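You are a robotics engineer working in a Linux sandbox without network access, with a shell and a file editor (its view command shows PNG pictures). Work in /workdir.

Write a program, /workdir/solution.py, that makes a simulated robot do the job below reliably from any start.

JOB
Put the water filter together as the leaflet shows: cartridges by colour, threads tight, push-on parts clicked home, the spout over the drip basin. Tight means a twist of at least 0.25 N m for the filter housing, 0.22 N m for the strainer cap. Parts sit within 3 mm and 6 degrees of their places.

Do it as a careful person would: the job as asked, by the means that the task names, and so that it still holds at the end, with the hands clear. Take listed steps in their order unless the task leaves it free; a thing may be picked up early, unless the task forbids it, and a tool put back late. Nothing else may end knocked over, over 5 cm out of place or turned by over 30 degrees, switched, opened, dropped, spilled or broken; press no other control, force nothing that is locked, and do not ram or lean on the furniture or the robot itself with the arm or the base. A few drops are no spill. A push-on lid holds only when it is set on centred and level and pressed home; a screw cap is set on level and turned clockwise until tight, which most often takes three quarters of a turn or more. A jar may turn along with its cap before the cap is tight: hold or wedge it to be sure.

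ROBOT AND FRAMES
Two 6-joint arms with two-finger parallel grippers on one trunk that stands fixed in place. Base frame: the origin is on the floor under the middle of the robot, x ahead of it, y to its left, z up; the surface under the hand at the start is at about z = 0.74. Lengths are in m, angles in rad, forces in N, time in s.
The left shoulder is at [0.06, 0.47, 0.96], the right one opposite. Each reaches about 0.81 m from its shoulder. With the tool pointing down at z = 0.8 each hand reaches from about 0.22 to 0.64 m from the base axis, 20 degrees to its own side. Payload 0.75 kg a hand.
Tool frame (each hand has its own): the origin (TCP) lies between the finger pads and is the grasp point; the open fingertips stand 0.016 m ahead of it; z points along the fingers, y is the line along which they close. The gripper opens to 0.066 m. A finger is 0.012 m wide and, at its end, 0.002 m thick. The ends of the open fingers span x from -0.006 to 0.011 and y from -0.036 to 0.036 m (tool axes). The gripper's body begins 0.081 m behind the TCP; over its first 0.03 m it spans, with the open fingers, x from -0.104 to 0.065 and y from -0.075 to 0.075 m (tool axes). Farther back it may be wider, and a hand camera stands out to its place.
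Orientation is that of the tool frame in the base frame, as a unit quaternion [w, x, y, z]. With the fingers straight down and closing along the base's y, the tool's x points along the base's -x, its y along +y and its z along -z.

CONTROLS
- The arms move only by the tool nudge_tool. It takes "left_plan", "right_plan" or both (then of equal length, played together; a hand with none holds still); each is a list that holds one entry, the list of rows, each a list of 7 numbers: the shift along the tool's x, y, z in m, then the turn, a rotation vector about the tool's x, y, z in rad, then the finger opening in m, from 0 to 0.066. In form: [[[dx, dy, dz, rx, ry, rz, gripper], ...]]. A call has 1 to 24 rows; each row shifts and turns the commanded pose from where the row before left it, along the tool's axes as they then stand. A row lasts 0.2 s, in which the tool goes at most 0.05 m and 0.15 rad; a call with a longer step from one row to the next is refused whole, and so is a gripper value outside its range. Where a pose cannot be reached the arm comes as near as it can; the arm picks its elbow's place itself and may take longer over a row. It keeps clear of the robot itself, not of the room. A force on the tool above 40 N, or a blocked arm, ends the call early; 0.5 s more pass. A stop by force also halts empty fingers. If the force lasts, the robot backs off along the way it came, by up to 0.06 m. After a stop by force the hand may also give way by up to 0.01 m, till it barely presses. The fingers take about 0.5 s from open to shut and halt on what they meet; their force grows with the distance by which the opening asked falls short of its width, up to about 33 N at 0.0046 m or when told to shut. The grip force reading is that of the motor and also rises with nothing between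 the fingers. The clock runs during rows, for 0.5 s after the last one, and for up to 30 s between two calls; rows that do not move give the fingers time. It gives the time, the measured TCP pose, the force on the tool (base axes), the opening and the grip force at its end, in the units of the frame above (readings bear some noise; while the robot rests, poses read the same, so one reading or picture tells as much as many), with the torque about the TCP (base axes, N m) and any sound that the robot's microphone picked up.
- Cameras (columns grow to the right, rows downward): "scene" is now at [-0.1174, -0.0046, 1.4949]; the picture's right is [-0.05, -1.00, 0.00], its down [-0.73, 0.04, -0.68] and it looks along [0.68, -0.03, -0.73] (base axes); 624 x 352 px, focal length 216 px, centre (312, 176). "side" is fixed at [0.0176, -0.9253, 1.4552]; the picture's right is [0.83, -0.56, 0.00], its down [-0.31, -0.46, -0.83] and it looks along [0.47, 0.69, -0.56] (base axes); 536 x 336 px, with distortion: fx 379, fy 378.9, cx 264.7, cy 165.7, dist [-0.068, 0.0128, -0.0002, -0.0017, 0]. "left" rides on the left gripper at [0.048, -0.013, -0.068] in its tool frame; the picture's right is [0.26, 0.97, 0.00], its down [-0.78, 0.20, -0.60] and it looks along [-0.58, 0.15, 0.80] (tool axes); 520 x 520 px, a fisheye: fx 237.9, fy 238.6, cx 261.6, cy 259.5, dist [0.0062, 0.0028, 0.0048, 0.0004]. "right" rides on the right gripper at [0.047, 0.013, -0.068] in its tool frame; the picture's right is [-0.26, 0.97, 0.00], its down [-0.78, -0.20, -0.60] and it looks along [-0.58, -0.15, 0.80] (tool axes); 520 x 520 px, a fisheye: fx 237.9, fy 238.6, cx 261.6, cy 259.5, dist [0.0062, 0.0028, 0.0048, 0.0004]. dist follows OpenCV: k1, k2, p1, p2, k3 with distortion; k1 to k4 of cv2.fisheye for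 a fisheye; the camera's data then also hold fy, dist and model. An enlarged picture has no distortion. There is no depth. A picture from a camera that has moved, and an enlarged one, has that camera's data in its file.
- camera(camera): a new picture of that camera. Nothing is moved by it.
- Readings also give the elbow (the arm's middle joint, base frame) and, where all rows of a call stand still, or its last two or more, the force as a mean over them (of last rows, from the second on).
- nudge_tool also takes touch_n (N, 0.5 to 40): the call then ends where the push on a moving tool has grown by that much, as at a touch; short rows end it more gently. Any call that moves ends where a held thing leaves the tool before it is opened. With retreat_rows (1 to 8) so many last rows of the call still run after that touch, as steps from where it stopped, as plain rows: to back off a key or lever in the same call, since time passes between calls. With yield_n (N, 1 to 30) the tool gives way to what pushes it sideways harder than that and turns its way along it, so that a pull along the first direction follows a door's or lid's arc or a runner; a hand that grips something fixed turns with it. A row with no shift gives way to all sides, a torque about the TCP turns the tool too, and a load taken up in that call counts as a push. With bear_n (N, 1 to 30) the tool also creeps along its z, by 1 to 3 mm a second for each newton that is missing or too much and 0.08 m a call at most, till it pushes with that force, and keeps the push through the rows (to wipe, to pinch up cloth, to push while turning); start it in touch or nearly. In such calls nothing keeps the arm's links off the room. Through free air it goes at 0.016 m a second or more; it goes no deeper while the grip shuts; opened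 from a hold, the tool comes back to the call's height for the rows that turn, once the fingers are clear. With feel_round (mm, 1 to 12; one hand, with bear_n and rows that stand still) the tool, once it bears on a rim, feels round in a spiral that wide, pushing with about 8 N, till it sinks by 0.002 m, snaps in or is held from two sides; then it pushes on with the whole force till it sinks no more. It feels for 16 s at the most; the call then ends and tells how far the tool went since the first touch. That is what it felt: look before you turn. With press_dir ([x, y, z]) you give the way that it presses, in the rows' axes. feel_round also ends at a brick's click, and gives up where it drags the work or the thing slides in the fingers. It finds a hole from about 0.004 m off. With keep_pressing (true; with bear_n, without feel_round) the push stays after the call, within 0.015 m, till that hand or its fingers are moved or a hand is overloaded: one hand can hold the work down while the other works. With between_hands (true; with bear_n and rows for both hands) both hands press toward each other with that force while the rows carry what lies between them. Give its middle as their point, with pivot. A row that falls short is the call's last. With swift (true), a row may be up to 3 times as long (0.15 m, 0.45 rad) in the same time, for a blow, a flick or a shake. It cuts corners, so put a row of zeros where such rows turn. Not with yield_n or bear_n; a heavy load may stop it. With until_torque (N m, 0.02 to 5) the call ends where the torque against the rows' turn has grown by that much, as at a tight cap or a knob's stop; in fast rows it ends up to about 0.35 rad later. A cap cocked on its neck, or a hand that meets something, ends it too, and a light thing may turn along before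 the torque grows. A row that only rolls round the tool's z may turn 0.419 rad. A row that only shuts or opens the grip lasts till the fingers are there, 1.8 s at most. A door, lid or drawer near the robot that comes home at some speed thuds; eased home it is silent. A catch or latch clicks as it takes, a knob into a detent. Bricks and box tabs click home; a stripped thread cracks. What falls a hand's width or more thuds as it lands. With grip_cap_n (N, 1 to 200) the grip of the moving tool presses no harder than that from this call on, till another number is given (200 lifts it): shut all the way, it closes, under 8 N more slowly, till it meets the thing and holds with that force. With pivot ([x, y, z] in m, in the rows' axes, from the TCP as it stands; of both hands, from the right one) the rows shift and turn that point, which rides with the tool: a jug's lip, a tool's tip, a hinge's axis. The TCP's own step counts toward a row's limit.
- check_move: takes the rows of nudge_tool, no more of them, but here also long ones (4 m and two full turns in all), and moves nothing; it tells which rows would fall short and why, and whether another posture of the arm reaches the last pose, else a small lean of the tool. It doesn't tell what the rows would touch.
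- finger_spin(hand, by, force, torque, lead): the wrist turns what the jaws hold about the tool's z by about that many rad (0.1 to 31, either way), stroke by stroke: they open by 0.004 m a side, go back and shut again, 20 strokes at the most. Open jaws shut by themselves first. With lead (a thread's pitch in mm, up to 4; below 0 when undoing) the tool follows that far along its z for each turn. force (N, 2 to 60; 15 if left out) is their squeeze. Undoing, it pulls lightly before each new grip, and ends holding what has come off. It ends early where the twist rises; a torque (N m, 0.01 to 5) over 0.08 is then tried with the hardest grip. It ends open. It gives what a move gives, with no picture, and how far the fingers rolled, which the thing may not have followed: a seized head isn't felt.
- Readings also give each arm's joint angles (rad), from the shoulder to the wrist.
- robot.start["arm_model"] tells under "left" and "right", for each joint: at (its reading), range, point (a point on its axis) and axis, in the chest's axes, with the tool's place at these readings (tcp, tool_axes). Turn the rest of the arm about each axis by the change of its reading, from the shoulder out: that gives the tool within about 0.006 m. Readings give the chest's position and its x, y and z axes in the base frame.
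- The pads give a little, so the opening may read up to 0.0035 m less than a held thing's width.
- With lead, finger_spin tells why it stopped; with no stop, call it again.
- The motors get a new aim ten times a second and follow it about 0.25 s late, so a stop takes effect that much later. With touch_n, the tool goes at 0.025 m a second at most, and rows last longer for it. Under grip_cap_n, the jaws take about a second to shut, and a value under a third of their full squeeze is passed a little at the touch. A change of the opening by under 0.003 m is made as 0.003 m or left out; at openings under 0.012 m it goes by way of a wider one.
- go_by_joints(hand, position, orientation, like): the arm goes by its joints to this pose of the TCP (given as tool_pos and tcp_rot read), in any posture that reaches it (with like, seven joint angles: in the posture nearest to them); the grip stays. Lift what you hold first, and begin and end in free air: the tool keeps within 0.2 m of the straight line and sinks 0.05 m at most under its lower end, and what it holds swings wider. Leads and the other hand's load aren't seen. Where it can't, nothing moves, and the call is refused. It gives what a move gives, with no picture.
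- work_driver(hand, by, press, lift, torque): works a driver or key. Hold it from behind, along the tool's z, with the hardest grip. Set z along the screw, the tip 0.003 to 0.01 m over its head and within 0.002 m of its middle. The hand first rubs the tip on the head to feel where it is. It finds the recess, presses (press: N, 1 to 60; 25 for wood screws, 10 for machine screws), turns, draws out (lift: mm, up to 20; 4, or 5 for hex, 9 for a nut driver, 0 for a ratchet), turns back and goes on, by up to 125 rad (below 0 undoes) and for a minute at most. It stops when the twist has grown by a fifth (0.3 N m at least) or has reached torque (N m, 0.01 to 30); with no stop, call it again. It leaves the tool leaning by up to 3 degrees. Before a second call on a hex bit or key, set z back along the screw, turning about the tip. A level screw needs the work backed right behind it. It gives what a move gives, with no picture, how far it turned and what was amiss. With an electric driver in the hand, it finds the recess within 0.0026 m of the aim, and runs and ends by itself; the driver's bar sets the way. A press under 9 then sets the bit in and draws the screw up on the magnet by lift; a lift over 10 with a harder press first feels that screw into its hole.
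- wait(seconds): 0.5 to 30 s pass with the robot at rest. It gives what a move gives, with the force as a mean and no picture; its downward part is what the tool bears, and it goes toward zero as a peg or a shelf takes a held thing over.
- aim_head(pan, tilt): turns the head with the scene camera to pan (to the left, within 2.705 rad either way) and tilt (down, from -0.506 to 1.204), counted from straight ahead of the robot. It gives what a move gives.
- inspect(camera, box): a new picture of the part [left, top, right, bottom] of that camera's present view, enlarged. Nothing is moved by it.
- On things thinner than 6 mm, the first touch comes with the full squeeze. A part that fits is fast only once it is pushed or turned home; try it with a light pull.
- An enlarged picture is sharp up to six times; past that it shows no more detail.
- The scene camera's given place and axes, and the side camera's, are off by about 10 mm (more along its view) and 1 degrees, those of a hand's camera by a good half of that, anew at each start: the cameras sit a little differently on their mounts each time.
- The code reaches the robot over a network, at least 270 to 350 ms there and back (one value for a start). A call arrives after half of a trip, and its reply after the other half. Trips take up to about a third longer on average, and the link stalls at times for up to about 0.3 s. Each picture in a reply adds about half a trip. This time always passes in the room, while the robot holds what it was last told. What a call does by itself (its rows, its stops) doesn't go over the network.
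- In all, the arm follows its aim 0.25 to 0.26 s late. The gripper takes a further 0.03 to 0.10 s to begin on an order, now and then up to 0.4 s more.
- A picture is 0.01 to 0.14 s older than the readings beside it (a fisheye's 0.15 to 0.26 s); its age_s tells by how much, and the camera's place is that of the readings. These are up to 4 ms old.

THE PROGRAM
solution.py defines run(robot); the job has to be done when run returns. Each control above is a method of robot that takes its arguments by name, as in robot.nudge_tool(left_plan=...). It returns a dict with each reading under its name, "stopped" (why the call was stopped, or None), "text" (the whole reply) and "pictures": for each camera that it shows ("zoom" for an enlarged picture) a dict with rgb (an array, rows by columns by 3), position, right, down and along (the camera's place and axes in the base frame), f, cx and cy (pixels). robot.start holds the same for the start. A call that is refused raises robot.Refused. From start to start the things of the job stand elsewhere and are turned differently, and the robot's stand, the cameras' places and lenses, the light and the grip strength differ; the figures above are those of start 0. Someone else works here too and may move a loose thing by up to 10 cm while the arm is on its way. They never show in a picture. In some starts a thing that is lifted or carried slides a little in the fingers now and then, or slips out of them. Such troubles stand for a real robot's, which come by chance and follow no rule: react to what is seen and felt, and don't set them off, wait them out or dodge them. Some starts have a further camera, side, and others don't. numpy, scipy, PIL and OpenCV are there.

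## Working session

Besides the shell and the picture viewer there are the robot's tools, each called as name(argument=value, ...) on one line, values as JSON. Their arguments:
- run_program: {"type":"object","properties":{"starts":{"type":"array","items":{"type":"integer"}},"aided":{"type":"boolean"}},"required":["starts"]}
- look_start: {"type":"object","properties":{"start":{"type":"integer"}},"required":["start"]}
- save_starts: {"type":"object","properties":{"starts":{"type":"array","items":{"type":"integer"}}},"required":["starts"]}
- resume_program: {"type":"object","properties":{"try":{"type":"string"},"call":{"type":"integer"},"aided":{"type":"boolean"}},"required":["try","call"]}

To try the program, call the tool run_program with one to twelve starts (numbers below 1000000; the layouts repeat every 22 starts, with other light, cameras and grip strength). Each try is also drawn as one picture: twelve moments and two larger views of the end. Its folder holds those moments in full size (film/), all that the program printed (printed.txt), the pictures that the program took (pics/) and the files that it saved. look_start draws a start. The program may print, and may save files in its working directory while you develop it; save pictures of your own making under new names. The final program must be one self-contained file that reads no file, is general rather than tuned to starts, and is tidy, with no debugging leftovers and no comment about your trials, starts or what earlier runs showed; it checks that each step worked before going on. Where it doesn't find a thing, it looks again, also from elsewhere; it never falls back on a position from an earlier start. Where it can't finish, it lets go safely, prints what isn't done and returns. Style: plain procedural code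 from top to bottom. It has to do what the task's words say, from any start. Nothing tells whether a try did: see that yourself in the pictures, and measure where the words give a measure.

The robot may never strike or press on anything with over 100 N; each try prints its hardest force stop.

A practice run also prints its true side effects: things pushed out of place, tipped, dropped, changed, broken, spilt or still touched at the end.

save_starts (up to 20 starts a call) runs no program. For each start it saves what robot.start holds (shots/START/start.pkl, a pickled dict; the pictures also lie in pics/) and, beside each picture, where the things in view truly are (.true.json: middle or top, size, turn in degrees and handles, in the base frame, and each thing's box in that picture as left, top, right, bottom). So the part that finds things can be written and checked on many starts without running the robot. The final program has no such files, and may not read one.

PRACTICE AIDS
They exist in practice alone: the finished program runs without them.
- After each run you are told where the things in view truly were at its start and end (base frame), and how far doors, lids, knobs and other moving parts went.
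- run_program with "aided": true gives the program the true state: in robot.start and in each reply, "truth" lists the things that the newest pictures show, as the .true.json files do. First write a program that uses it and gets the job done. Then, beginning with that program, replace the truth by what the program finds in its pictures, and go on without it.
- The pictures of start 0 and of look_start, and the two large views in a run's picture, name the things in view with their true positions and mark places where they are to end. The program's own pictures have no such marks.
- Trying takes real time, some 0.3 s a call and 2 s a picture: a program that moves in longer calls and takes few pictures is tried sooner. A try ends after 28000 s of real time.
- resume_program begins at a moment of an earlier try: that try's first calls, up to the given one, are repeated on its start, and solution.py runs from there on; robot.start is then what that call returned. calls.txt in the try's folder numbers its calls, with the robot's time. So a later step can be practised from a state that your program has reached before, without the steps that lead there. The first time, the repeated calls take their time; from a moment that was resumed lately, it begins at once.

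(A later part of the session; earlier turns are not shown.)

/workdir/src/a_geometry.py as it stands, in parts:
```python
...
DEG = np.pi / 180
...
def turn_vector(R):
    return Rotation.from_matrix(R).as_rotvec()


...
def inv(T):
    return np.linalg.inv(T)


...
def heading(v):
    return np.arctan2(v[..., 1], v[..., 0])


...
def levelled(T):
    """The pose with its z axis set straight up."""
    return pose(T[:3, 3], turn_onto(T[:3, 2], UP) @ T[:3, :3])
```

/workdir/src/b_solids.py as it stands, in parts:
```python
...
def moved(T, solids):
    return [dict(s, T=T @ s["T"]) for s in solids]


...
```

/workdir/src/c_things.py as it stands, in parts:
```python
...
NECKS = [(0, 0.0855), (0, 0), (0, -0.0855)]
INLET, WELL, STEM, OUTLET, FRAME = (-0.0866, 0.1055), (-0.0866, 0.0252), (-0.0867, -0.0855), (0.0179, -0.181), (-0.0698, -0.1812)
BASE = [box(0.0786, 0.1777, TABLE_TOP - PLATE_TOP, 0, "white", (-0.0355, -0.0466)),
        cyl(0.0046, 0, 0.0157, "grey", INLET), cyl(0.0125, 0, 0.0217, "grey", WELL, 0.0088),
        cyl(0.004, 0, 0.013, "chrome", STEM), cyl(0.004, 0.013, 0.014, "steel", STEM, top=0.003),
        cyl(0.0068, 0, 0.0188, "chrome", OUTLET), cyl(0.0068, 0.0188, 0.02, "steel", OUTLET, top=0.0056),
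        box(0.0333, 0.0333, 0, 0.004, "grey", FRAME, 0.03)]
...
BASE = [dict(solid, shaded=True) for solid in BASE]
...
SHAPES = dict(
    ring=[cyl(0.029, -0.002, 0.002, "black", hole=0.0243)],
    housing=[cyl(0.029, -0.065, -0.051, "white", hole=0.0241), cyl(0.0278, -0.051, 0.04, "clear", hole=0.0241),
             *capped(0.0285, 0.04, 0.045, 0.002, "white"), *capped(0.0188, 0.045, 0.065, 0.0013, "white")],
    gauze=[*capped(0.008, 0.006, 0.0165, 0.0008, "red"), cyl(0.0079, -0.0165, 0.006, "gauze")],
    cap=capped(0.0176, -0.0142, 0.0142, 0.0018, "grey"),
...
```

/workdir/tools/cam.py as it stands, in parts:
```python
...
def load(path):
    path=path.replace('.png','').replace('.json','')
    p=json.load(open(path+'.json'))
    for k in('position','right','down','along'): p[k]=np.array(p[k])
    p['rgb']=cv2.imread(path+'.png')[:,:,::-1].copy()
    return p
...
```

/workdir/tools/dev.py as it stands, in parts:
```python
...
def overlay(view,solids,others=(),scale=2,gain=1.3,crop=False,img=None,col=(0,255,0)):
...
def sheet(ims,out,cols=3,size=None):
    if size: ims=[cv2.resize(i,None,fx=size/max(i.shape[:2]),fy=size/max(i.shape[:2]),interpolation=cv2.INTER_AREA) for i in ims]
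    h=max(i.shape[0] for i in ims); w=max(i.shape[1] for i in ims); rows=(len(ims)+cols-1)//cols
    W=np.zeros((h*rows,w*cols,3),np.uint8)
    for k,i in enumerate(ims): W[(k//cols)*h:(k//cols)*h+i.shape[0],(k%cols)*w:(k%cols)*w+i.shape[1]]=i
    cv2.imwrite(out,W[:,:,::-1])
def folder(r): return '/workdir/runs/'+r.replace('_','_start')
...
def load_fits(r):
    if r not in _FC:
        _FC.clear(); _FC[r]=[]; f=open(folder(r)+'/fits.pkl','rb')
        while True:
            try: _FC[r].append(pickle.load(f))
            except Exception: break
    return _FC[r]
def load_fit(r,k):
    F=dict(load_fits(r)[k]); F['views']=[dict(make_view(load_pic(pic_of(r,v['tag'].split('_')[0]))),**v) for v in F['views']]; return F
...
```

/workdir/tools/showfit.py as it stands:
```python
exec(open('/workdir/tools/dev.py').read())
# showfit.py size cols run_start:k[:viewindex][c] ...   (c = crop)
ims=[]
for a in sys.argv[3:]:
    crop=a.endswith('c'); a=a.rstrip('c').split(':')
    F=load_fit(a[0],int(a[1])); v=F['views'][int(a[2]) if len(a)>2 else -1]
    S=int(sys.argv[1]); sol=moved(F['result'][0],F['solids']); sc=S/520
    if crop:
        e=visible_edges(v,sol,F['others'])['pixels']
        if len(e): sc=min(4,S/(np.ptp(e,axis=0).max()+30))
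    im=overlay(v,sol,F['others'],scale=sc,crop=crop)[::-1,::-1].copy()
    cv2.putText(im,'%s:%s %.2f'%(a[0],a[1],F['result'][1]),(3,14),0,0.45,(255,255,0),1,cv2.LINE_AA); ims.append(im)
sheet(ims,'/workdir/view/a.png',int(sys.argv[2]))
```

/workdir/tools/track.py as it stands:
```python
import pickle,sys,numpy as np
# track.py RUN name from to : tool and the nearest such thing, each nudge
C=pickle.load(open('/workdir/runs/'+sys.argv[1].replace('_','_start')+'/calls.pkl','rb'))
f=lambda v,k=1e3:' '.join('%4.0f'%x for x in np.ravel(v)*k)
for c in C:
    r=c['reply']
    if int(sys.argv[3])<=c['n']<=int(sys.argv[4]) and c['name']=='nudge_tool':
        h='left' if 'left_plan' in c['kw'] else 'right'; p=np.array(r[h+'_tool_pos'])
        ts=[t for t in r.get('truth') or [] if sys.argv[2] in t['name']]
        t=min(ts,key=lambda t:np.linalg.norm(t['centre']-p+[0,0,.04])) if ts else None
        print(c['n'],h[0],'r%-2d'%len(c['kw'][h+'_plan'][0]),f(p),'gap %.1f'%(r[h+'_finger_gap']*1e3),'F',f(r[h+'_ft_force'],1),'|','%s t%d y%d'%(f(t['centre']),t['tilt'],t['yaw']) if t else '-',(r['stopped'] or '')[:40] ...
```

```bash
cd /workdir; cat > tools/gridview.py <<'E'
exec(open('/workdir/tools/dev.py').read())
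# gridview.py RUN:kgrid:kbasin:kbase ... overlay of three fits on both views
ims=[]
for a in sys.argv[1:]:
    r,*ks=a.split(':'); Fs=[load_fit(r,int(k)) for k in ks]
    for vi in (0,1):
        im=None
        for F,col in zip(Fs,((0,255,0),(255,60,60),(60,160,255))):
            v=F['views'][vi]; im=overlay(v,moved(F['result'][0],F['solids']),F['others'],scale=1.5,img=im,col=col)
        ims.append(im[::-1,::-1].copy())
sheet(ims,'/workdir/view/a.png',2)
E
python3 tools/gridview.py 025_116:467:493:492
```

```text
(no output)
```

View /workdir/view/a.png

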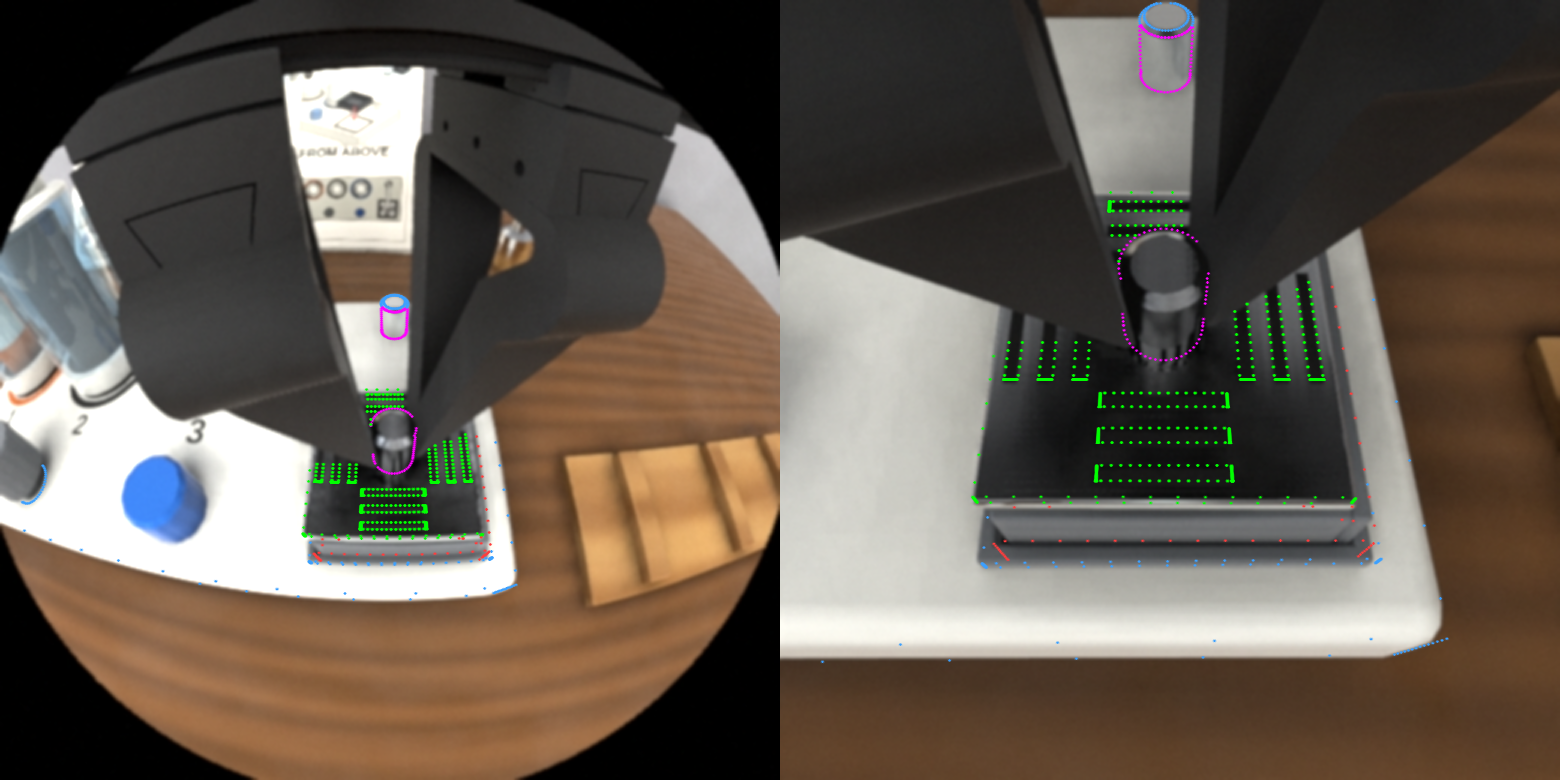

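```bash
cd /workdir; cat > tools/truegeo.py <<'E'
exec(open('/workdir/tools/dev.py').read())
import collections
S={'tap knob':[STEM],'strainer cap':[WELL],'filter housing':NECKS,'gauze strainer':[WELL]}
for r in sys.argv[1:]:
    C=pickle.load(open(folder(r)+'/calls.pkl','rb')); last=None
    for c in C:
        t=c['reply'].get('truth') or []
        hs=sorted([x['centre'] for x in t if x['name']=='filter housing' and abs(x['centre'][2]-.843)<.002],key=lambda p:-p[1])
        g=lambda n,z:[x['centre'] for x in t if x['name']==n and abs(x['centre'][2]-z)<.0025]
        if len(hs)==3 and g('tap knob',.785) and g('strainer cap',.797) and g('drip basin',.784):
            P=np.array(hs+g('tap knob',.785)+g('strainer cap',.797))[:,:2]; M=np.array(NECKS+[STEM,WELL])
            a=(P-P.mean(0))@[1,1j]; b=(M-M.mean(0))@[1,1j]; w=(a*b.conj()).sum(); sc=abs(w)/(abs(b)**2).sum(); w/=abs(w)
            loc=lambda p:((np.array(p[:2])-P.mean(0))@[1,1j])/w+M.mean(0)@[1,1j]
            f=lambda p:'(%.1f %.1f)'%(loc(p).real*1e3,loc(p).imag*1e3)
            s='sc %.3f yaw %.1f res %.1f basin %s grid %s spout %s'%(sc,np.angle(w)/DEG,abs(a-b*w).max()*1e3,f(g('drip basin',.784)[0]),[f(p) for p in g('drip grid',.795)],[f(p) for p in g('swan-neck spout',.854)])
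            if s!=last: print(r,c['n'],s)
            last=s
E
python3 tools/truegeo.py 025_111 025_112 025_116 025_124 023_69 | awk '{k=$1; n[k]++; if (n[k]<=3 || $0 ~ /grid \[.\(/) print}' | cut -c1-150 | head -40
```

```text
025_111 978 sc 0.993 yaw -1.1 res 0.9 basin (-69.3 -180.5) grid [] spout []
025_111 1002 sc 0.993 yaw -1.1 res 0.9 basin (-69.3 -179.5) grid [] spout []
025_111 1003 sc 0.993 yaw -1.1 res 0.9 basin (-70.3 -179.6) grid ['(-69.3 -179.5)'] spout []
025_111 1024 sc 0.993 yaw -1.1 res 0.9 basin (-70.3 -179.6) grid ['(-69.3 -179.5)'] spout ['(18.4 -218.9)']
025_111 1025 sc 0.993 yaw -1.1 res 0.9 basin (-70.3 -179.6) grid ['(-69.3 -179.5)'] spout ['(18.5 -224.9)']
025_111 1037 sc 0.993 yaw -1.1 res 0.9 basin (-70.3 -179.6) grid ['(-69.3 -179.5)'] spout ['(17.5 -224.9)']
025_111 1038 sc 0.993 yaw -1.1 res 0.9 basin (-70.3 -179.6) grid ['(-69.3 -179.5)'] spout ['(-28.3 -179.8)']
025_111 1040 sc 0.993 yaw -1.1 res 0.9 basin (-70.3 -179.6) grid ['(-69.3 -179.5)'] spout ['(-27.3 -179.8)']
025_111 1050 sc 0.993 yaw -1.1 res 0.9 basin (-70.3 -179.6) grid ['(-69.3 -179.5)'] spout ['(-24.3 -179.7)']
025_111 1051 sc 0.993 yaw -1.1 res 0.9 basin (-70.3 -179.6) grid ['(-69.3 -179.5)'] spout ['(-22.3 -179.7)']
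025_112 915 sc 0.995 yaw -1.3 res 0.7 basin (-69.1 -180.7) grid [] spout []
025_112 970 sc 0.995 yaw -1.3 res 0.7 basin (-69.1 -181.7) grid [] spout []
025_112 978 sc 0.995 yaw -1.3 res 0.7 basin (-69.1 -180.7) grid [] spout []
025_112 1106 sc 0.995 yaw -1.3 res 0.7 basin (-69.1 -180.7) grid ['(-68.1 -181.6)'] spout []
025_112 1143 sc 0.995 yaw -1.3 res 0.7 basin (-69.1 -180.7) grid ['(-68.1 -181.6)'] spout ['(19.9 -224.7)']
025_112 1147 sc 0.995 yaw -1.3 res 0.7 basin (-69.1 -180.7) grid ['(-68.1 -181.6)'] spout ['(26.9 -223.5)']
025_112 1156 sc 0.995 yaw -1.3 res 0.7 basin (-69.1 -180.7) grid ['(-68.1 -181.6)'] spout ['(23.9 -223.6)']
025_112 1157 sc 0.995 yaw -1.3 res 0.7 basin (-69.1 -180.7) grid ['(-68.1 -181.6)'] spout ['(-24.1 -180.7)']
025_112 1159 sc 0.995 yaw -1.3 res 0.7 basin (-69.1 -180.7) grid ['(-68.1 -181.6)'] spout ['(-27.1 -180.7)']
025_112 1166 sc 0.995 yaw -1.3 res 0.7 basin (-69.1 -180.7) grid ['(-68.1 -181.6)'] spout ['(-26.1 -179.7)']
025_112 1170 sc 0.994 yaw -0.9 res 0.7 basin (-70.9 -180.0) grid ['(-69.9 -181.0)'] spout ['(-22.9 -180.3)']
025_116 873 sc 0.994 yaw -0.6 res 0.6 basin (-71.2 -180.9) grid [] spout []
025_116 894 sc 0.994 yaw -0.6 res 0.6 basin (-70.2 -179.9) grid [] spout []
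025_116 895 sc 0.994 yaw -0.6 res 0.6 basin (-70.2 -178.9) grid [] spout []
025_116 1025 sc 0.994 yaw -0.6 res 0.6 basin (-70.2 -178.9) grid ['(-69.3 -177.8)'] spout []
025_116 1053 sc 0.994 yaw -0.6 res 0.6 basin (-70.2 -178.9) grid ['(-69.3 -177.8)'] spout ['(16.3 -224.9)']
025_116 1062 sc 0.994 yaw -0.6 res 0.6 basin (-70.2 -178.9) grid ['(-69.3 -177.8)'] spout ['(14.3 -224.9)']
025_116 1063 sc 0.994 yaw -0.6 res 0.6 basin (-70.2 -178.9) grid ['(-69.3 -177.8)'] spout ['(-28.2 -179.4)']
025_116 1064 sc 0.994 yaw -0.6 res 0.6 basin (-70.2 -178.9) grid ['(-69.3 -177.8)'] spout ['(-29.2 -178.4)']
025_116 1065 sc 0.994 yaw -0.6 res 0.6 basin (-70.2 -178.9) grid ['(-69.3 -177.8)'] spout ['(-28.2 -179.4)']
025_116 1076 sc 0.993 yaw -0.8 res 1.0 basin (-69.6 -178.9) grid ['(-68.7 -177.9)'] spout ['(-24.6 -179.3)']
025_116 1077 sc 0.993 yaw -0.8 res 1.0 basin (-69.6 -178.9) grid ['(-68.7 -177.9)'] spout ['(-22.6 -180.3)']
025_124 895 sc 0.995 yaw -0.2 res 0.6 basin (-69.0 -181.2) grid [] spout []
025_124 896 sc 0.995 yaw -0.2 res 0.6 basin (-69.0 -180.2) grid [] spout []
025_124 914 sc 0.995 yaw -0.2 res 0.6 basin (-69.0 -179.2) grid ['(-68.0 -180.2)'] spout []
023_69 1039 sc 0.993 yaw 0.3 res 1.0 basin (-71.5 -180.9) grid [] spout []
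023_69 1040 sc 0.993 yaw 0.3 res 1.0 basin (-70.5 -179.9) grid [] spout []
023_69 1042 sc 0.993 yaw 0.3 res 1.0 basin (-69.5 -179.9) grid [] spout []
023_69 1132 sc 0.993 yaw 0.3 res 1.0 basin (-69.5 -180.9) grid ['(-70.5 -180.9)'] spout []
023_69 1134 sc 0.993 yaw 0.3 res 1.0 basin (-70.5 -180.9) grid ['(-70.5 -180.9)'] spout []
```

```bash
cd /workdir; cat > tools/gridcase.py <<'E'
exec(open('/workdir/tools/dev.py').read())
r='025_116'; Fg,Fs,Fb=[load_fit(r,k) for k in (467,493,492)]
G=Fg['result'][0]@Fg['solids'][0]['T']@inv(SHAPES['grid'][0]['T'])
B=Fb['result'][0]@Fb['solids'][0]['T']@inv(BASE[0]['T'])
S=Fs['result'][0]@Fs['solids'][0]['T']@inv(SHAPES['basin'][0]['T'])
def sh(n,T): print(n,np.round(T[:3,3]*1e3,1),np.round(turn_vector(levelled(T)[:3,:3].T@T[:3,:3])/DEG,1),'up',np.round(T[:3,2]/DEG,1)[:2],round(heading(T[:3,0])/DEG,1))
sh('grid',G);sh('base',B);sh('basin',S);sh('grid in base',inv(B)@G);sh('tool',Fg['views'][0]['tool']); sh('cam',Fg['views'][0]['T'])
sh('basin in base',inv(B)@Fg['views'][0]['T']@inv(Fs['views'][0]['T'])@S)
for k in (488,489,490,474,483): print(k,load_fits(r)[k]['result'][1:3])
C={c['n']:c for c in pickle.load(open(folder(r)+'/calls.pkl','rb'))}
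for t in C[892]['reply']['truth']+C[891]['reply']['truth']: print(t['name'],t['centre'],t['tilt'],t['yaw'])
E
python3 tools/gridcase.py
```

```text
grid [ 491.2 -156.4  819.1] [0.  0.4 0. ] up [ 0.4 -0. ] -1.7
base [570.5  20.6 774.6] [ 0.2  0.1 -0. ] up [ 0.1 -0.2] -1.0
basin [ 493.4 -159.4  782.6] [-0. -0. -0.] up [-0.  0.] -1.6
grid in base [ -76.2 -178.2   45. ] [-0.2  0.2 -0. ] up [0.2 0.2] -0.7
tool [ 493.7 -155.3  834.7] [ 14.2 179.1  -0. ] up [0.3 0.1] -166.7
cam [ 442.6 -154.   908.7] [143.1  -1.5   0. ] up [34.4 -0.7] 88.4
basin in base [ -73.8 -181.4    8.6] [-0.  0. -0.] up [0. 0.] -0.5
488 (np.float64(0.5209542303102507), np.float64(254.65365657486186))
489 (np.float64(0.5165420217442501), np.float64(254.6654396149137))
490 (np.float64(0.5270641438422464), np.float64(255.42694063963356))
474 (np.float64(0.44295150926536864), np.float64(287.6806504737361))
483 (np.float64(0.4540712344125405), np.float64(278.72995743802613))
seal ring [0.566, 0.032, 0.776] 0 -23.0
sediment cartridge [0.565, 0.117, 0.833] 0 108.0
seal ring [0.564, -0.052, 0.776] 0 -19.0
carbon cartridge [0.564, 0.032, 0.833] 0 -94.0
seal ring [0.566, 0.117, 0.776] 0 -23.0
membrane cartridge [0.564, -0.052, 0.833] 0 -41.0
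gauze strainer [0.48, 0.058, 0.79] 0 143.0
drip basin [0.492, -0.148, 0.784] 0 89.0
drip grid [0.486, -0.145, 0.819] 1 179.0
filter housing [0.565, 0.032, 0.843] 0 123.0
filter housing [0.564, -0.053, 0.843] 0 -178.0
filter housing [0.566, 0.117, 0.843] 0 123.0
strainer cap [0.479, 0.058, 0.797] 0 55.0
inlet elbow [0.48, 0.143, 0.792] 0 -91.0
tap knob [0.478, -0.052, 0.785] 0 55.0
swan-neck spout [0.677, -0.288, 0.835] 3 -2.0
seal ring [0.566, 0.032, 0.776] 0 -23.0
sediment cartridge [0.565, 0.117, 0.833] 0 108.0
seal ring [0.564, -0.052, 0.776] 0 -19.0
carbon cartridge [0.564, 0.032, 0.833] 0 -94.0
seal ring [0.566, 0.117, 0.776] 0 -23.0
membrane cartridge [0.564, -0.052, 0.833] 0 -41.0
gauze strainer [0.48, 0.058, 0.79] 0 143.0
drip basin [0.492, -0.148, 0.784] 0 89.0
drip grid [0.486, -0.145, 0.819] 1 179.0
filter housing [0.565, 0.032, 0.843] 0 123.0
filter housing [0.564, -0.053, 0.843] 0 -178.0
filter housing [0.566, 0.117, 0.843] 0 123.0
strainer cap [0.479, 0.058, 0.797] 0 55.0
inlet elbow [0.48, 0.143, 0.792] 0 -91.0
tap knob [0.478, -0.052, 0.785] 0 55.0
swan-neck spout [0.677, -0.288, 0.835] 3 -2.0
```

```bash
cd /workdir; for s in 110 111 112 116 124; do grep "seated/fit_part: 3 solids" runs/025_start$s/fitlog.txt | tail -3 | head -1 | cut -c1-140;  done; A=""; for s in 111 112 116 124; do k=$(grep "seated/fit_part: 3 solids" runs/025_start$s/fitlog.txt | tail -3 | head -1 | cut -d' ' -f2); A="$A 025_$s:$k:1c"; done; python3 tools/showfit.py 760 2 $A
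```

```text
fit 411 call 931 seated/fit_part: 3 solids share 0.59 n 459 move [-0.5 -0.2 -1. ] [-0.  -0.  -0.1]
fit 507 call 983 seated/fit_part: 3 solids share 0.58 n 487 move [ 0.3 -0.1 -1.1] [ 0.  -0.1 -0. ]
fit 441 call 920 seated/fit_part: 3 solids share 0.64 n 457 move [-0.6 -0.2  0.2] [-0.  -0.1  0.1]
fit 425 call 878 seated/fit_part: 3 solids share 0.60 n 415 move [-1.  -0.3 -1.4] [-0.  -0.  -0.3]
fit 498 call 900 seated/fit_part: 3 solids share 0.59 n 476 move [ 0.4  0.5 -0.4] [ 0.  -0.  -0.2]
```

View /workdir/view/a.png

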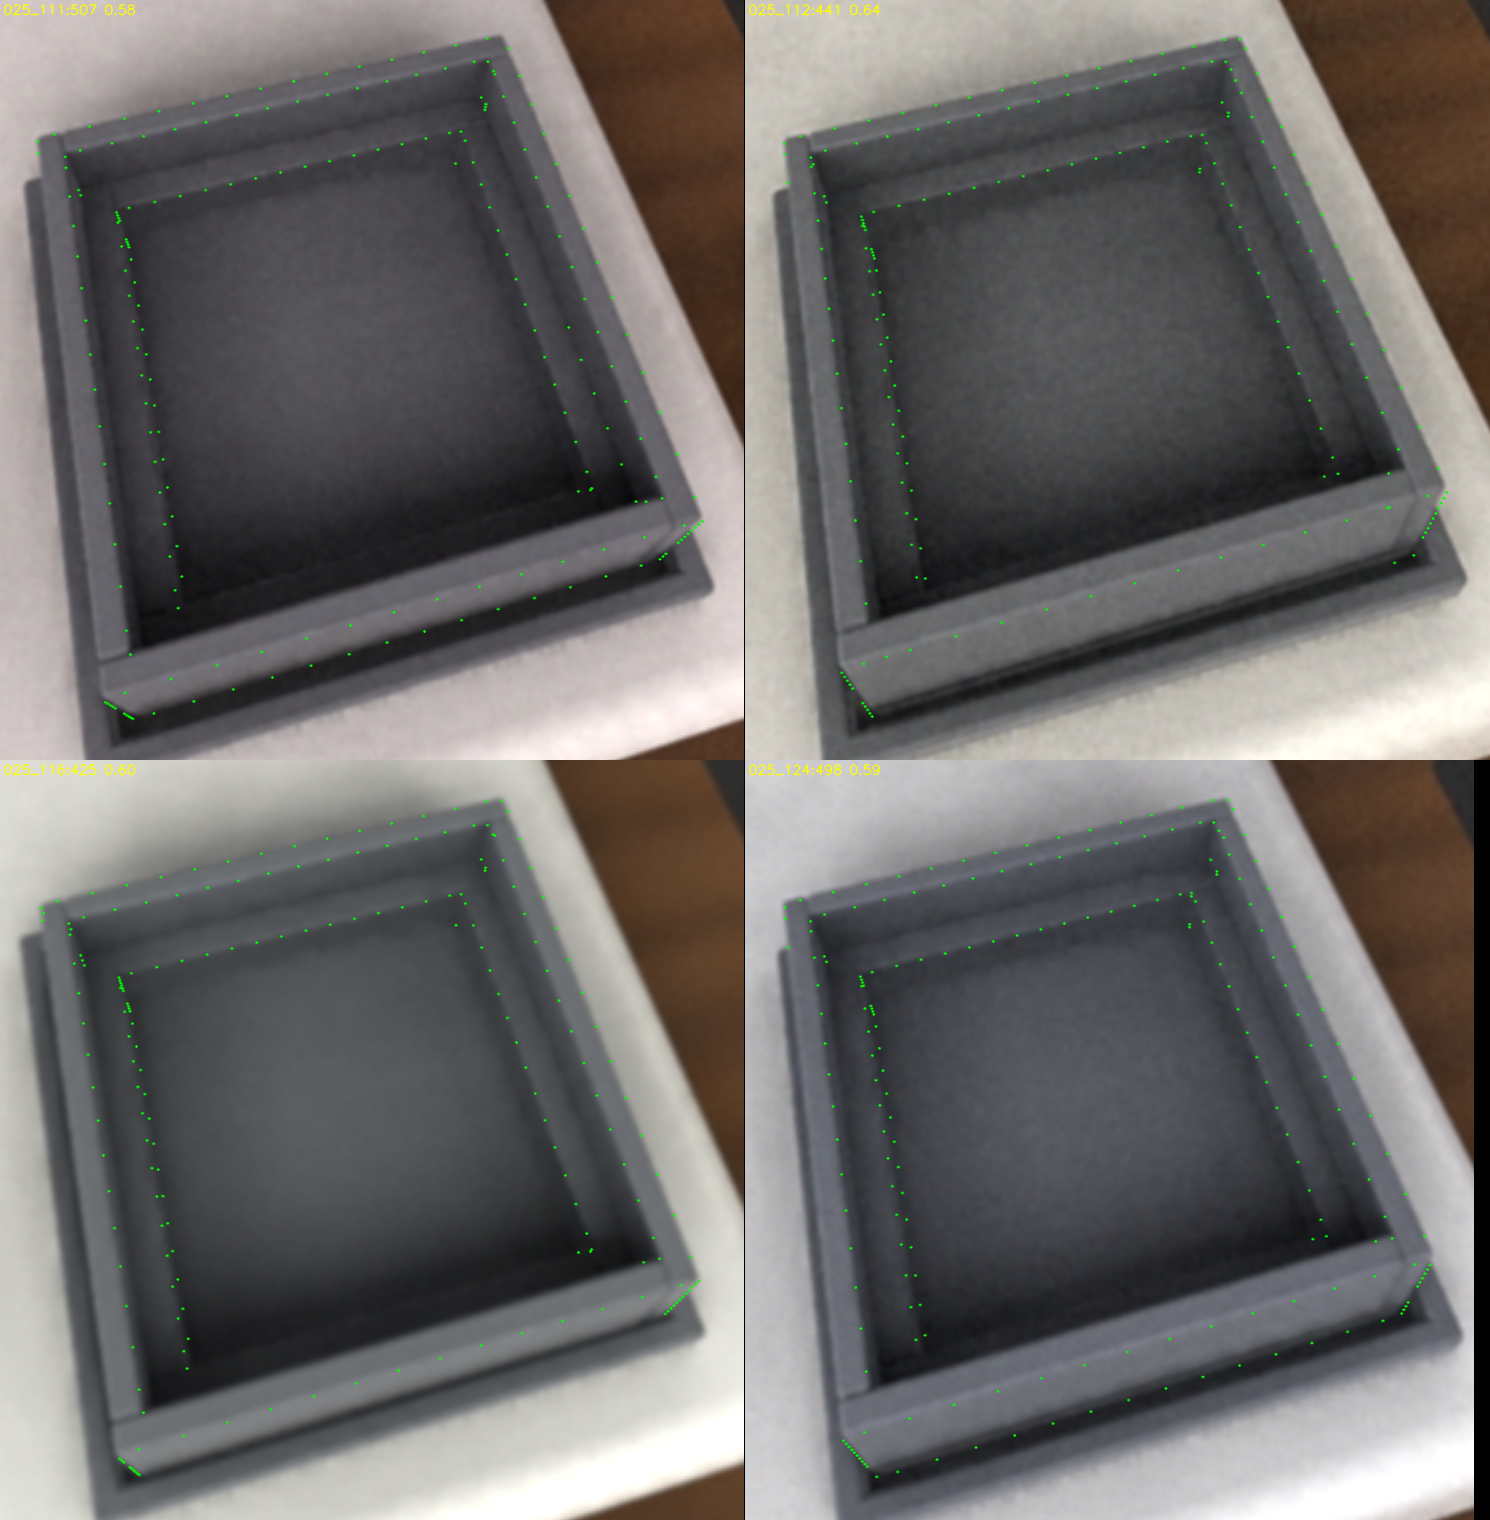

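```bash
cd /workdir; grep "elbow\|knob\|gauze" runs/025_start111/lowerlog.txt runs/025_start124/lowerlog.txt runs/025_start112/lowerlog.txt runs/025_start116/lowerlog.txt| sed 's/runs.025_start//; s/.lowerlog.txt//' | cut -c1-125
```

```text
111:631 gauze left 23/-2 c3 3.2 (-1.1 2.8 38.0) (-1.9 -0.1 28.8) (0.2 -0.0 14.5) (0.2 -0.0 14.5) (1.8 -0.0 3.2)
111:760 knob right 15/7 c6 11.3 (0.3 3.1 27.3) (-0.7 -0.4 20.5) (0.1 -1.0 11.3) (0.1 -1.0 11.3)
111:770 knob right 14/8 c7 0.5 (-0.4 3.5 27.7) (-1.6 -1.1 19.3) (0.9 -0.7 8.0) (0.9 -0.7 8.0) (1.0 -0.8 0.5)
111:824 elbow left 22/-48 c3 13.4 (-0.5 5.1 31.1) (-1.5 -0.8 21.6) (0.4 -0.8 13.4) (0.4 -0.8 13.4)
111:833 elbow left 24/-48 c7 13.5 (-0.1 3.1 28.6) (-0.2 0.1 24.0) (0.5 -0.0 13.5) (0.5 -0.0 13.5)
111:839 elbow left 25/-49 c4 13.9 (-1.8 4.4 30.5) (-1.6 -0.1 21.2) (0.3 -0.3 13.9) (0.3 -0.3 13.9)
111:848 elbow left 27/-49 c7 15.7 (-0.6 4.3 28.6) (0.4 -0.0 22.7) (1.6 -0.4 15.7) (1.6 -0.4 15.7)
111:857 elbow left 31/-53 c7 14.9 (-0.3 3.7 30.1) (-1.1 -0.5 21.4) (1.1 -0.3 14.9) (1.1 -0.3 14.9)
111:863 elbow left 31/-54 c4 14.8 (0.1 2.5 30.2) (-0.9 -0.6 22.4) (0.7 -0.4 14.8) (0.7 -0.4 14.8)
111:872 elbow left 32/-54 c7 14.1 (-0.6 3.5 29.3) (-2.1 -0.2 20.3) (1.5 -0.1 14.1) (1.5 -0.1 14.1)
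111:881 elbow left 33/-54 c7 14.6 (0.2 3.9 30.2) (-0.9 -0.5 21.8) (0.3 -0.6 14.6) (0.3 -0.6 14.6)
111:890 elbow left 34/-54 c7 14.0 (0.6 3.5 29.8) (0.1 0.1 22.6) (0.8 -0.3 14.0) (0.8 -0.3 14.0)
111:896 elbow left 33/-55 c4 15.2 (-0.4 2.8 30.5) (-0.8 -0.0 24.1) (0.4 -0.3 15.2) (0.4 -0.3 15.2)
111:906 elbow left 36/-56 c7 0.8 (-0.0 4.2 30.0) (-1.2 -0.2 21.0) (0.5 -0.9 10.5) (0.5 -0.9 10.5) (0.4 -1.0 0.8)
124:598 gauze left 13/2 c9 2.2 (0.0 2.2 36.0) (-0.4 0.5 29.2) (1.3 0.3 17.4) (1.3 0.3 17.4) (2.0 0.2 2.2)
124:739 knob right 52/-59 c6 11.7 (2.2 3.9 25.9) (2.0 1.2 22.3) (1.7 0.1 11.7) (1.7 0.1 11.7)
124:746 knob right 52/-59 c4 -0.2 (2.8 3.6 26.6) (1.7 1.3 21.4) (1.3 -0.5 6.7) (1.3 -0.5 6.7) (2.2 -0.8 -0.2)
124:803 elbow left 22/-53 c6 13.5 (0.1 2.9 30.1) (-0.6 0.4 21.5) (0.6 0.3 13.5) (0.6 0.3 13.5)
124:812 elbow left 22/-55 c7 14.0 (-0.2 3.7 28.8) (0.4 -0.6 23.3) (1.9 -0.5 14.0) (1.9 -0.5 14.0)
124:818 elbow left 23/-54 c4 14.1 (-0.5 3.5 29.9) (-1.1 0.6 23.0) (0.6 0.2 14.1) (0.6 0.2 14.1)
124:824 elbow left 24/-54 c4 14.2 (0.8 4.4 30.5) (0.1 -0.1 22.5) (1.9 -0.5 14.2) (1.9 -0.5 14.2)
124:833 elbow left 27/-55 c7 13.5 (-0.9 3.6 28.7) (-1.8 -0.2 20.8) (1.0 0.5 13.5) (1.0 0.5 13.5)
124:840 elbow left 28/-55 c4 0.6 (0.8 1.4 30.6) (-0.5 -0.6 20.8) (0.9 -0.1 10.9) (0.9 -0.1 10.9) (1.3 -0.4 0.6)
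112:608 gauze left 29/0 c6 20.7 (0.5 4.2 36.6) (-0.1 -0.9 31.5) (2.9 -0.7 20.7) (2.9 -0.7 20.7)
112:617 gauze left 30/0 c7 19.9 (-0.0 1.8 36.4) (-0.4 1.4 30.6) (1.8 0.1 19.9) (1.8 0.1 19.9)
112:623 gauze left 30/0 c4 19.8 (-1.2 4.9 37.6) (-2.3 -0.7 28.1) (1.3 -0.5 19.8) (1.3 -0.5 19.8)
112:630 gauze left 30/0 c4 4.0 (0.1 2.8 37.5) (-2.0 -0.2 28.0) (1.3 -0.1 15.7) (1.3 -0.1 15.7) (2.4 -0.1 4.0)
112:751 knob right 14/12 c6 1.0 (0.3 4.1 26.5) (-0.3 -0.6 21.4) (0.2 -0.2 6.6) (0.2 -0.2 6.6) (1.1 0.3 1.0)
112:849 elbow left 23/-44 c6 13.3 (-1.3 3.7 29.4) (-1.5 -0.8 21.7) (-0.2 -0.3 13.3) (-0.2 -0.3 13.3)
112:855 elbow left 23/-44 c4 15.0 (0.1 3.7 31.6) (0.2 0.4 22.2) (2.5 0.7 15.0) (2.5 0.7 15.0)
112:867 elbow left 24/-44 c10 14.1 (-1.0 3.2 29.4) (-2.3 0.2 20.8) (1.4 0.2 14.1) (1.4 0.2 14.1)
112:877 elbow left 24/-44 c7 0.1 (-0.4 1.8 27.8) (-1.9 -0.1 21.4) (0.3 0.4 8.7) (0.3 0.4 8.7) (1.0 0.3 0.1)
116:599 gauze left 13/3 c6 5.5 (0.5 3.4 37.1) (0.6 0.6 33.6) (0.4 -0.0 13.5) (0.4 -0.0 13.5) (1.8 -0.1 5.5)
116:729 knob right 14/4 c6 11.2 (-0.1 2.4 27.2) (-1.3 -0.4 18.9) (0.6 -0.6 11.2) (0.6 -0.6 11.2)
116:738 knob right 14/3 c7 11.6 (-0.5 4.4 28.6) (-1.8 -1.3 19.0) (1.1 -1.1 11.6) (1.1 -1.1 11.6)
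116:750 knob right 14/3 c10 11.8 (-0.1 2.8 27.0) (-1.3 -0.4 20.0) (0.7 -0.9 11.8) (0.7 -0.9 11.8)
116:757 knob right 14/4 c4 0.7 (0.9 2.1 27.6) (-0.8 -0.5 20.6) (0.5 -0.6 7.3) (0.5 -0.6 7.3) (0.1 -0.8 0.7)
116:839 elbow left 22/-52 c6 0.3 (-1.3 2.7 29.6) (-1.3 -0.5 21.0) (-0.7 -0.3 7.3) (-0.7 -0.3 7.3) (-0.7 -0.3 0.3)
```

```bash
cd /workdir; tail -14 runs/025_start110/log.txt | cut -c1-200; python3 tools/track.py 025_110 spout 2395 2440; echo; sed -n '127,160p' runs/025_start124/log.txt | cut -c1-200;  python3 tools/track.py 025_124 spout 919 952
```

```text
[2415 4912s] slide HELD BACK (4.7 1.6 5.6)
[2415 4912s] line_up NONE
[2417 4914s] slide HELD BACK (-4.9 -4.2 -10.3)
[2426 4933s] slide HELD BACK (-5.8 -1.3 -12.4)
[2426 4933s] put_down (674 -365 759)
[2426 4933s] plan_grip spout (674 -365 759) right w10 45/-12 via None c12.5
[2429 4944s] locate False (674 -365 759) -> None
[2429 4944s] take False gap 65.8 true 601 -319 878 t90 y109
[2437 4953s] survey 26s spoutNone
[2441 5005s] find_again spout (845 -534 756)t93
[2441 5005s] plan_grip spout (845 -534 756)t93 NONE
[2441 5005s] draw spout NONE (845 -534 756)t93 true 556 -404 1069 t49 y139 -> (845 -534 756)t93 true 556 -404 1069 t49 y139
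[2441 5005s] mount_part spout False =====
end [2443] 5019s cpu 1167
2395 r r5   484 -192  818 gap 10.6 F   -3   -2    7 |  672 -402  835 t3 y-2  
2396 r r4   487 -190  815 gap 10.7 F   -7   -6   13 |  672 -402  835 t3 y-2  
2397 r r2   491 -191  816 gap 10.6 F    1    1    2 |  672 -402  835 t3 y-2  
2398 r r2   490 -191  816 gap 29.6 F    2    2    1 |  672 -402  835 t3 y-2  
2399 r r6   464 -207  859 gap 29.6 F    6    5   -4 |  672 -402  835 t3 y-2  
2402 r r24  562 -306  809 gap 65.6 F   -8    0    3 |  672 -402  835 t3 y-2  
2403 r r10  642 -403  805 gap 65.6 F   -8    1    4 |  672 -402  835 t3 y-2  
2406 r r5   654 -385  802 gap 42.6 F  -10    0    4 |  672 -402  835 t3 y-2  
2407 r r6   674 -364  783 gap 42.6 F  -10    0    4 |  672 -402  835 t3 y-2  
2408 r r5   673 -367  775 gap 42.6 F   -7    1    4 |  672 -402  835 t3 y-2  
2409 r r2   672 -365  773 gap 42.6 F   -7   -0    5 |  672 -402  835 t3 y-2  
2410 r r2   672 -365  773 gap 42.6 F   -6    1    3 |  672 -402  835 t3 y-2  
2411 r r2   671 -365  773 gap 23.2 F   -8    0    6 |  673 -403  836 t2 y-2  
2412 r r7   673 -365  821 gap 23.2 F   10    1   -8 |  671 -405  882 t6 y-1  
2413 r r9   582 -197  846 gap 23.2 F    9    2   -5 |  584 -235  909 t4 y3  
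2414 r r11  586 -194  832 gap 23.2 F    2    1    3 |  588 -232  895 t4 y3  
2415 r r2   583 -196  827 gap 23.2 F    3    1    2 |  584 -234  890 t5 y3  
2416 r r3   579 -198  825 gap 23.2 F    8    3   -7 |  579 -237  888 t6 y3  
2417 r r2   578 -200  826 gap 23.2 F    2    0    2 |  576 -240  888 t8 y2  
2418 r r24  667 -366  806 gap 23.2 F    8   -1   -4 |  667 -405  868 t3 y-2  
2419 r r1   667 -366  805 gap 23.2 F    9    0   -4 |  667 -405  868 t4 y-2  
2420 r r4   662 -367  792 gap 23.2 F   -5   -0    6 |  662 -407  854 t5 y-2  
2421 r r4   664 -368  790 gap 22.9 F   -8    0   10 |  646 -422  837 t24 y-5  
2422 r r4   667 -368  788 gap 22.8 F  -10   -0   14 |  647 -422  835 t26 y-6  
2423 r r2   668 -368  787 gap 22.8 F    3    1    4 |  646 -423  832 t28 y-6  
2424 r r2   666 -369  784 gap 42.8 F    1    0    3 |  639 -428  820 t39 y-8  
2425 r r6   625 -402  797 gap 42.8 F    8    1   -6 |  580 -456  809 t17 y-13  
2426 r r2   624 -402  797 gap 42.8 F    2    1    2 |  578 -458  808 t19 y-12  
2427 r r24  577 -381  837 gap 65.8 F   -9   -1   -0 |  597 -376  900 t65 y77  
2428 r r19  626 -358  834 gap 65.8 F    0    0    0 |  601 -319  878 t90 y109  
2430 r r23  259 -624 1081 gap 65.8 F    6   -2    2 |  288 -591 1135 t49 y105  
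2438 r r15  594 -408 1014 gap 65.8 F    2   -0    3 |  597 -366 1066 t48 y143  
2440 r r6   550 -446 1017 gap 65.8 F   14    1    3 |  556 -404 1069 t49 y139  

[919 1956s] mount_part grid True =====
[919 1956s] plan_grip spout (361 31 754)t93 right w10 40/33 via None c11.9
[935 1992s] see_grip (10.0 -1.3 30.9)(1.2 1.9 0.4)
[939 2004s] see_base HIDDEN
[945 2025s] lower 54/-36 c10 -4.7 of 19 (0.6 3.2 34.1)(-1.5 -0.1 23.1)(-0.1 -0.5 -4.7) 
[950 2030s] seated False None true 521 -122 820 t39 y-27
[959 2040s] survey 30s spoutNone
[971 2217s] find_again spout (680 235 754)t93
[971 2217s] plan_grip spout (680 235 754)t93 NONE
[984 2262s] locate False (673 258 754)t91 -> None
[984 2262s] draw spout left 29/-15 w0 (-20 35) (680 235 754)t93 true 540 -144 767 t95 y42 -> None true 540 -144 767 t95 y42
[992 2271s] survey 35s spoutNone
[996 2341s] find_again spout (827 266 753)t92
[996 2341s] plan_grip spout (827 266 753)t92 NONE
[996 2341s] draw spout NONE (827 266 753)t92 true 540 -144 767 t95 y42 -> (827 266 753)t92 true 540 -144 767 t95 y42
[996 2341s] mount_part spout False =====
end [998] 2362s cpu 510
920 r r24  397  -25  857 gap 65.7 F    8    7   -2 |  334  -49  750 t93 y90  
921 r r10  372  -43  793 gap 65.7 F    2    2    3 |  334  -49  750 t93 y90  
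924 r r3   371  -36  777 gap 28.5 F   -5   -6    4 |  334  -49  750 t93 y90  
925 r r6   371  -11  754 gap 28.5 F   -5   -6    3 |  334  -49  750 t93 y90  
926 r r2   372  -10  754 gap 28.9 F   -5   -8    7 |  334  -49  750 t93 y90  
927 r r2   372  -10  754 gap 28.9 F   -5   -9    8 |  334  -49  750 t93 y90  
928 r r2   372   -9  754 gap 28.9 F   -4   -8   10 |  334  -49  750 t93 y90  
929 r r2   367   -5  754 gap 7.6 F   -4   -5    8 |  333  -38  754 t96 y76  
930 r r7   366   -3  790 gap 7.2 F    6    6   -7 |  333  -35  788 t101 y78  
931 r r24  515  -90  882 gap 7.2 F   -7   -8    0 |  510 -136  893 t35 y-6  
932 r r12  575  -99  871 gap 7.2 F    1    1    2 |  574 -139  895 t7 y2  
933 r r8   575  -92  853 gap 7.2 F    1    2    2 |  574 -133  877 t7 y2  
936 r r9   573  -95  888 gap 7.2 F   -1    0   -6 |  571 -135  913 t7 y2  
937 r r10  555  -93  882 gap 7.6 F    2    2    2 |  553 -134  906 t5 y3  
940 r r8   554  -95  880 gap 7.2 F    1    1    2 |  551 -136  904 t4 y3  
943 r r3   555  -98  869 gap 7.2 F   -6   -5    2 |  553 -138  894 t5 y3  
944 r r6   556  -97  861 gap 7.2 F   -0    1    2 |  554 -138  885 t4 y3  
945 r r8   556  -98  842 gap 7.2 F    1    2    1 |  553 -139  866 t5 y3  
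946 r r2   556  -98  841 gap 7.2 F    2    3    1 |  553 -139  865 t5 y3  
947 r r2   556  -98  841 gap 28.5 F   -0    0    0 |  544 -150  849 t10 y-8  
948 r r6   513 -100  874 gap 28.5 F    6    7   -3 |  515 -132  832 t29 y-24  
951 r r24  322 -628 1079 gap 28.5 F    6   -3    3 |  540 -144  767 t95 y42  
952 r r4   271 -620 1101 gap 28.5 F    6   -2    4 |  540 -144  767 t95 y42  
```

```bash
cd /workdir; grep "call 92[23] \|call 935 " runs/025_start124/fitlog.txt | grep "11 solids" | cut -c1-130; grep -n "spout\|knob" runs/025_start124/log.txt | head -12 | cut -c1-190; python3 - <<'E'
import pickle,numpy as np
np.set_printoptions(precision=3,suppress=True)
for c in pickle.load(open('runs/025_start110/calls.pkl','rb')):
    if 2412<=c['n']<=2417: print(c['n'],np.array(c['reply']['right_joint angles'])[[0,1,3,4,5,6]],c['aim']['right'])
E
```

```text
fit 525 call 922 find_part/verify: 11 solids share 0.41 n 203 move [-2.3 -2.7 -0.4] [ 1.1 -0.9  2.3]
fit 526 call 922 spot/verify: 11 solids share 0.39 n 194 move [-1.5 -4.7 -1.5] [ 1.   0.4 -0.7]
fit 527 call 923 locate/fit_part: 11 solids share 0.38 n 431 move [0.1 0.2 0. ] [ 0.6  0.6 -0.1]
fit 528 call 935 fit_held/laid: 11 solids share 0.19 n 191 move [ 1.1 -0.1  1.6] [-0.3 -0.2  0.2]
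fit 529 call 935 fit_held/laid: 11 solids share 0.21 n 181 move [3.4 0.1 1.7] [-0.9 -8.   0.3]
fit 530 call 935 fit_held/laid: 11 solids share 0.24 n 209 move [-0.1  0.1 -5.7] [-1.7 -7.2  1.5]
fit 531 call 935 fit_held/laid: 11 solids share 0.20 n 200 move [ 1.  -0.  -7.8] [-1.5 -6.9  1.3]
fit 532 call 935 fit_held/laid: 11 solids share 0.37 n 194 move [ 1.7 -1.2 -2.1] [ 1.5  1.8 -4.9]
fit 533 call 935 fit_held/laid: 11 solids share 0.37 n 202 move [-2.1 -0.4 -5.2] [-0.4 -4.1 -1.2]
fit 534 call 935 fit_held/laid: 11 solids share 0.24 n 241 move [1.7 0.2 2.5] [-1.7  2.8  1.8]
87:[691 1498s] plan_grip knob (738 -262 752) NONE
88:[691 1498s] draw knob NONE (738 -262 752) true 747 -258 751 t0 y45 -> (738 -262 752) true 747 -258 751 t0 y45
91:[720 1562s] shift_part True spout (663 -239 754) -> (361 31 754)t93
92:[720 1562s] plan_grip knob (738 -262 752) right w32 52/13 via None c11.5
100:[761 1645s] mount_part knob True =====
128:[919 1956s] plan_grip spout (361 31 754)t93 right w10 40/33 via None c11.9
133:[959 2040s] survey 30s spoutNone
134:[971 2217s] find_again spout (680 235 754)t93
135:[971 2217s] plan_grip spout (680 235 754)t93 NONE
137:[984 2262s] draw spout left 29/-15 w0 (-20 35) (680 235 754)t93 true 540 -144 767 t95 y42 -> None true 540 -144 767 t95 y42
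138:[992 2271s] survey 35s spoutNone
139:[996 2341s] find_again spout (827 266 753)t92
2412 [-0.026  0.827  1.457  1.597  0.651  1.133] [-0.013  0.901  1.365  1.472  0.603  1.263]
2413 [0.353 0.627 1.735 1.939 0.419 0.93 ] [-0.025  0.788  1.405  1.498  0.645  1.25 ]
2414 [0.356 0.668 1.71  1.972 0.421 0.897] [0.355 0.587 1.688 1.78  0.401 1.095]
2415 [0.356 0.675 1.737 2.084 0.44  0.782] [0.353 0.65  1.683 1.867 0.405 1.006]
2416 [0.356 0.67  1.766 2.155 0.459 0.71 ] [0.354 0.655 1.706 1.969 0.423 0.901]
2417 [0.356 0.67  1.791 2.264 0.49  0.604] [0.351 0.619 1.737 2.038 0.432 0.833]
```

```bash
cd /workdir; python3 tools/showfit.py 500 3 025_124:527:0 025_124:527:1 025_124:528:0 025_124:528:1 025_124:532:0 025_124:532:1
```

```text
(no output)
```

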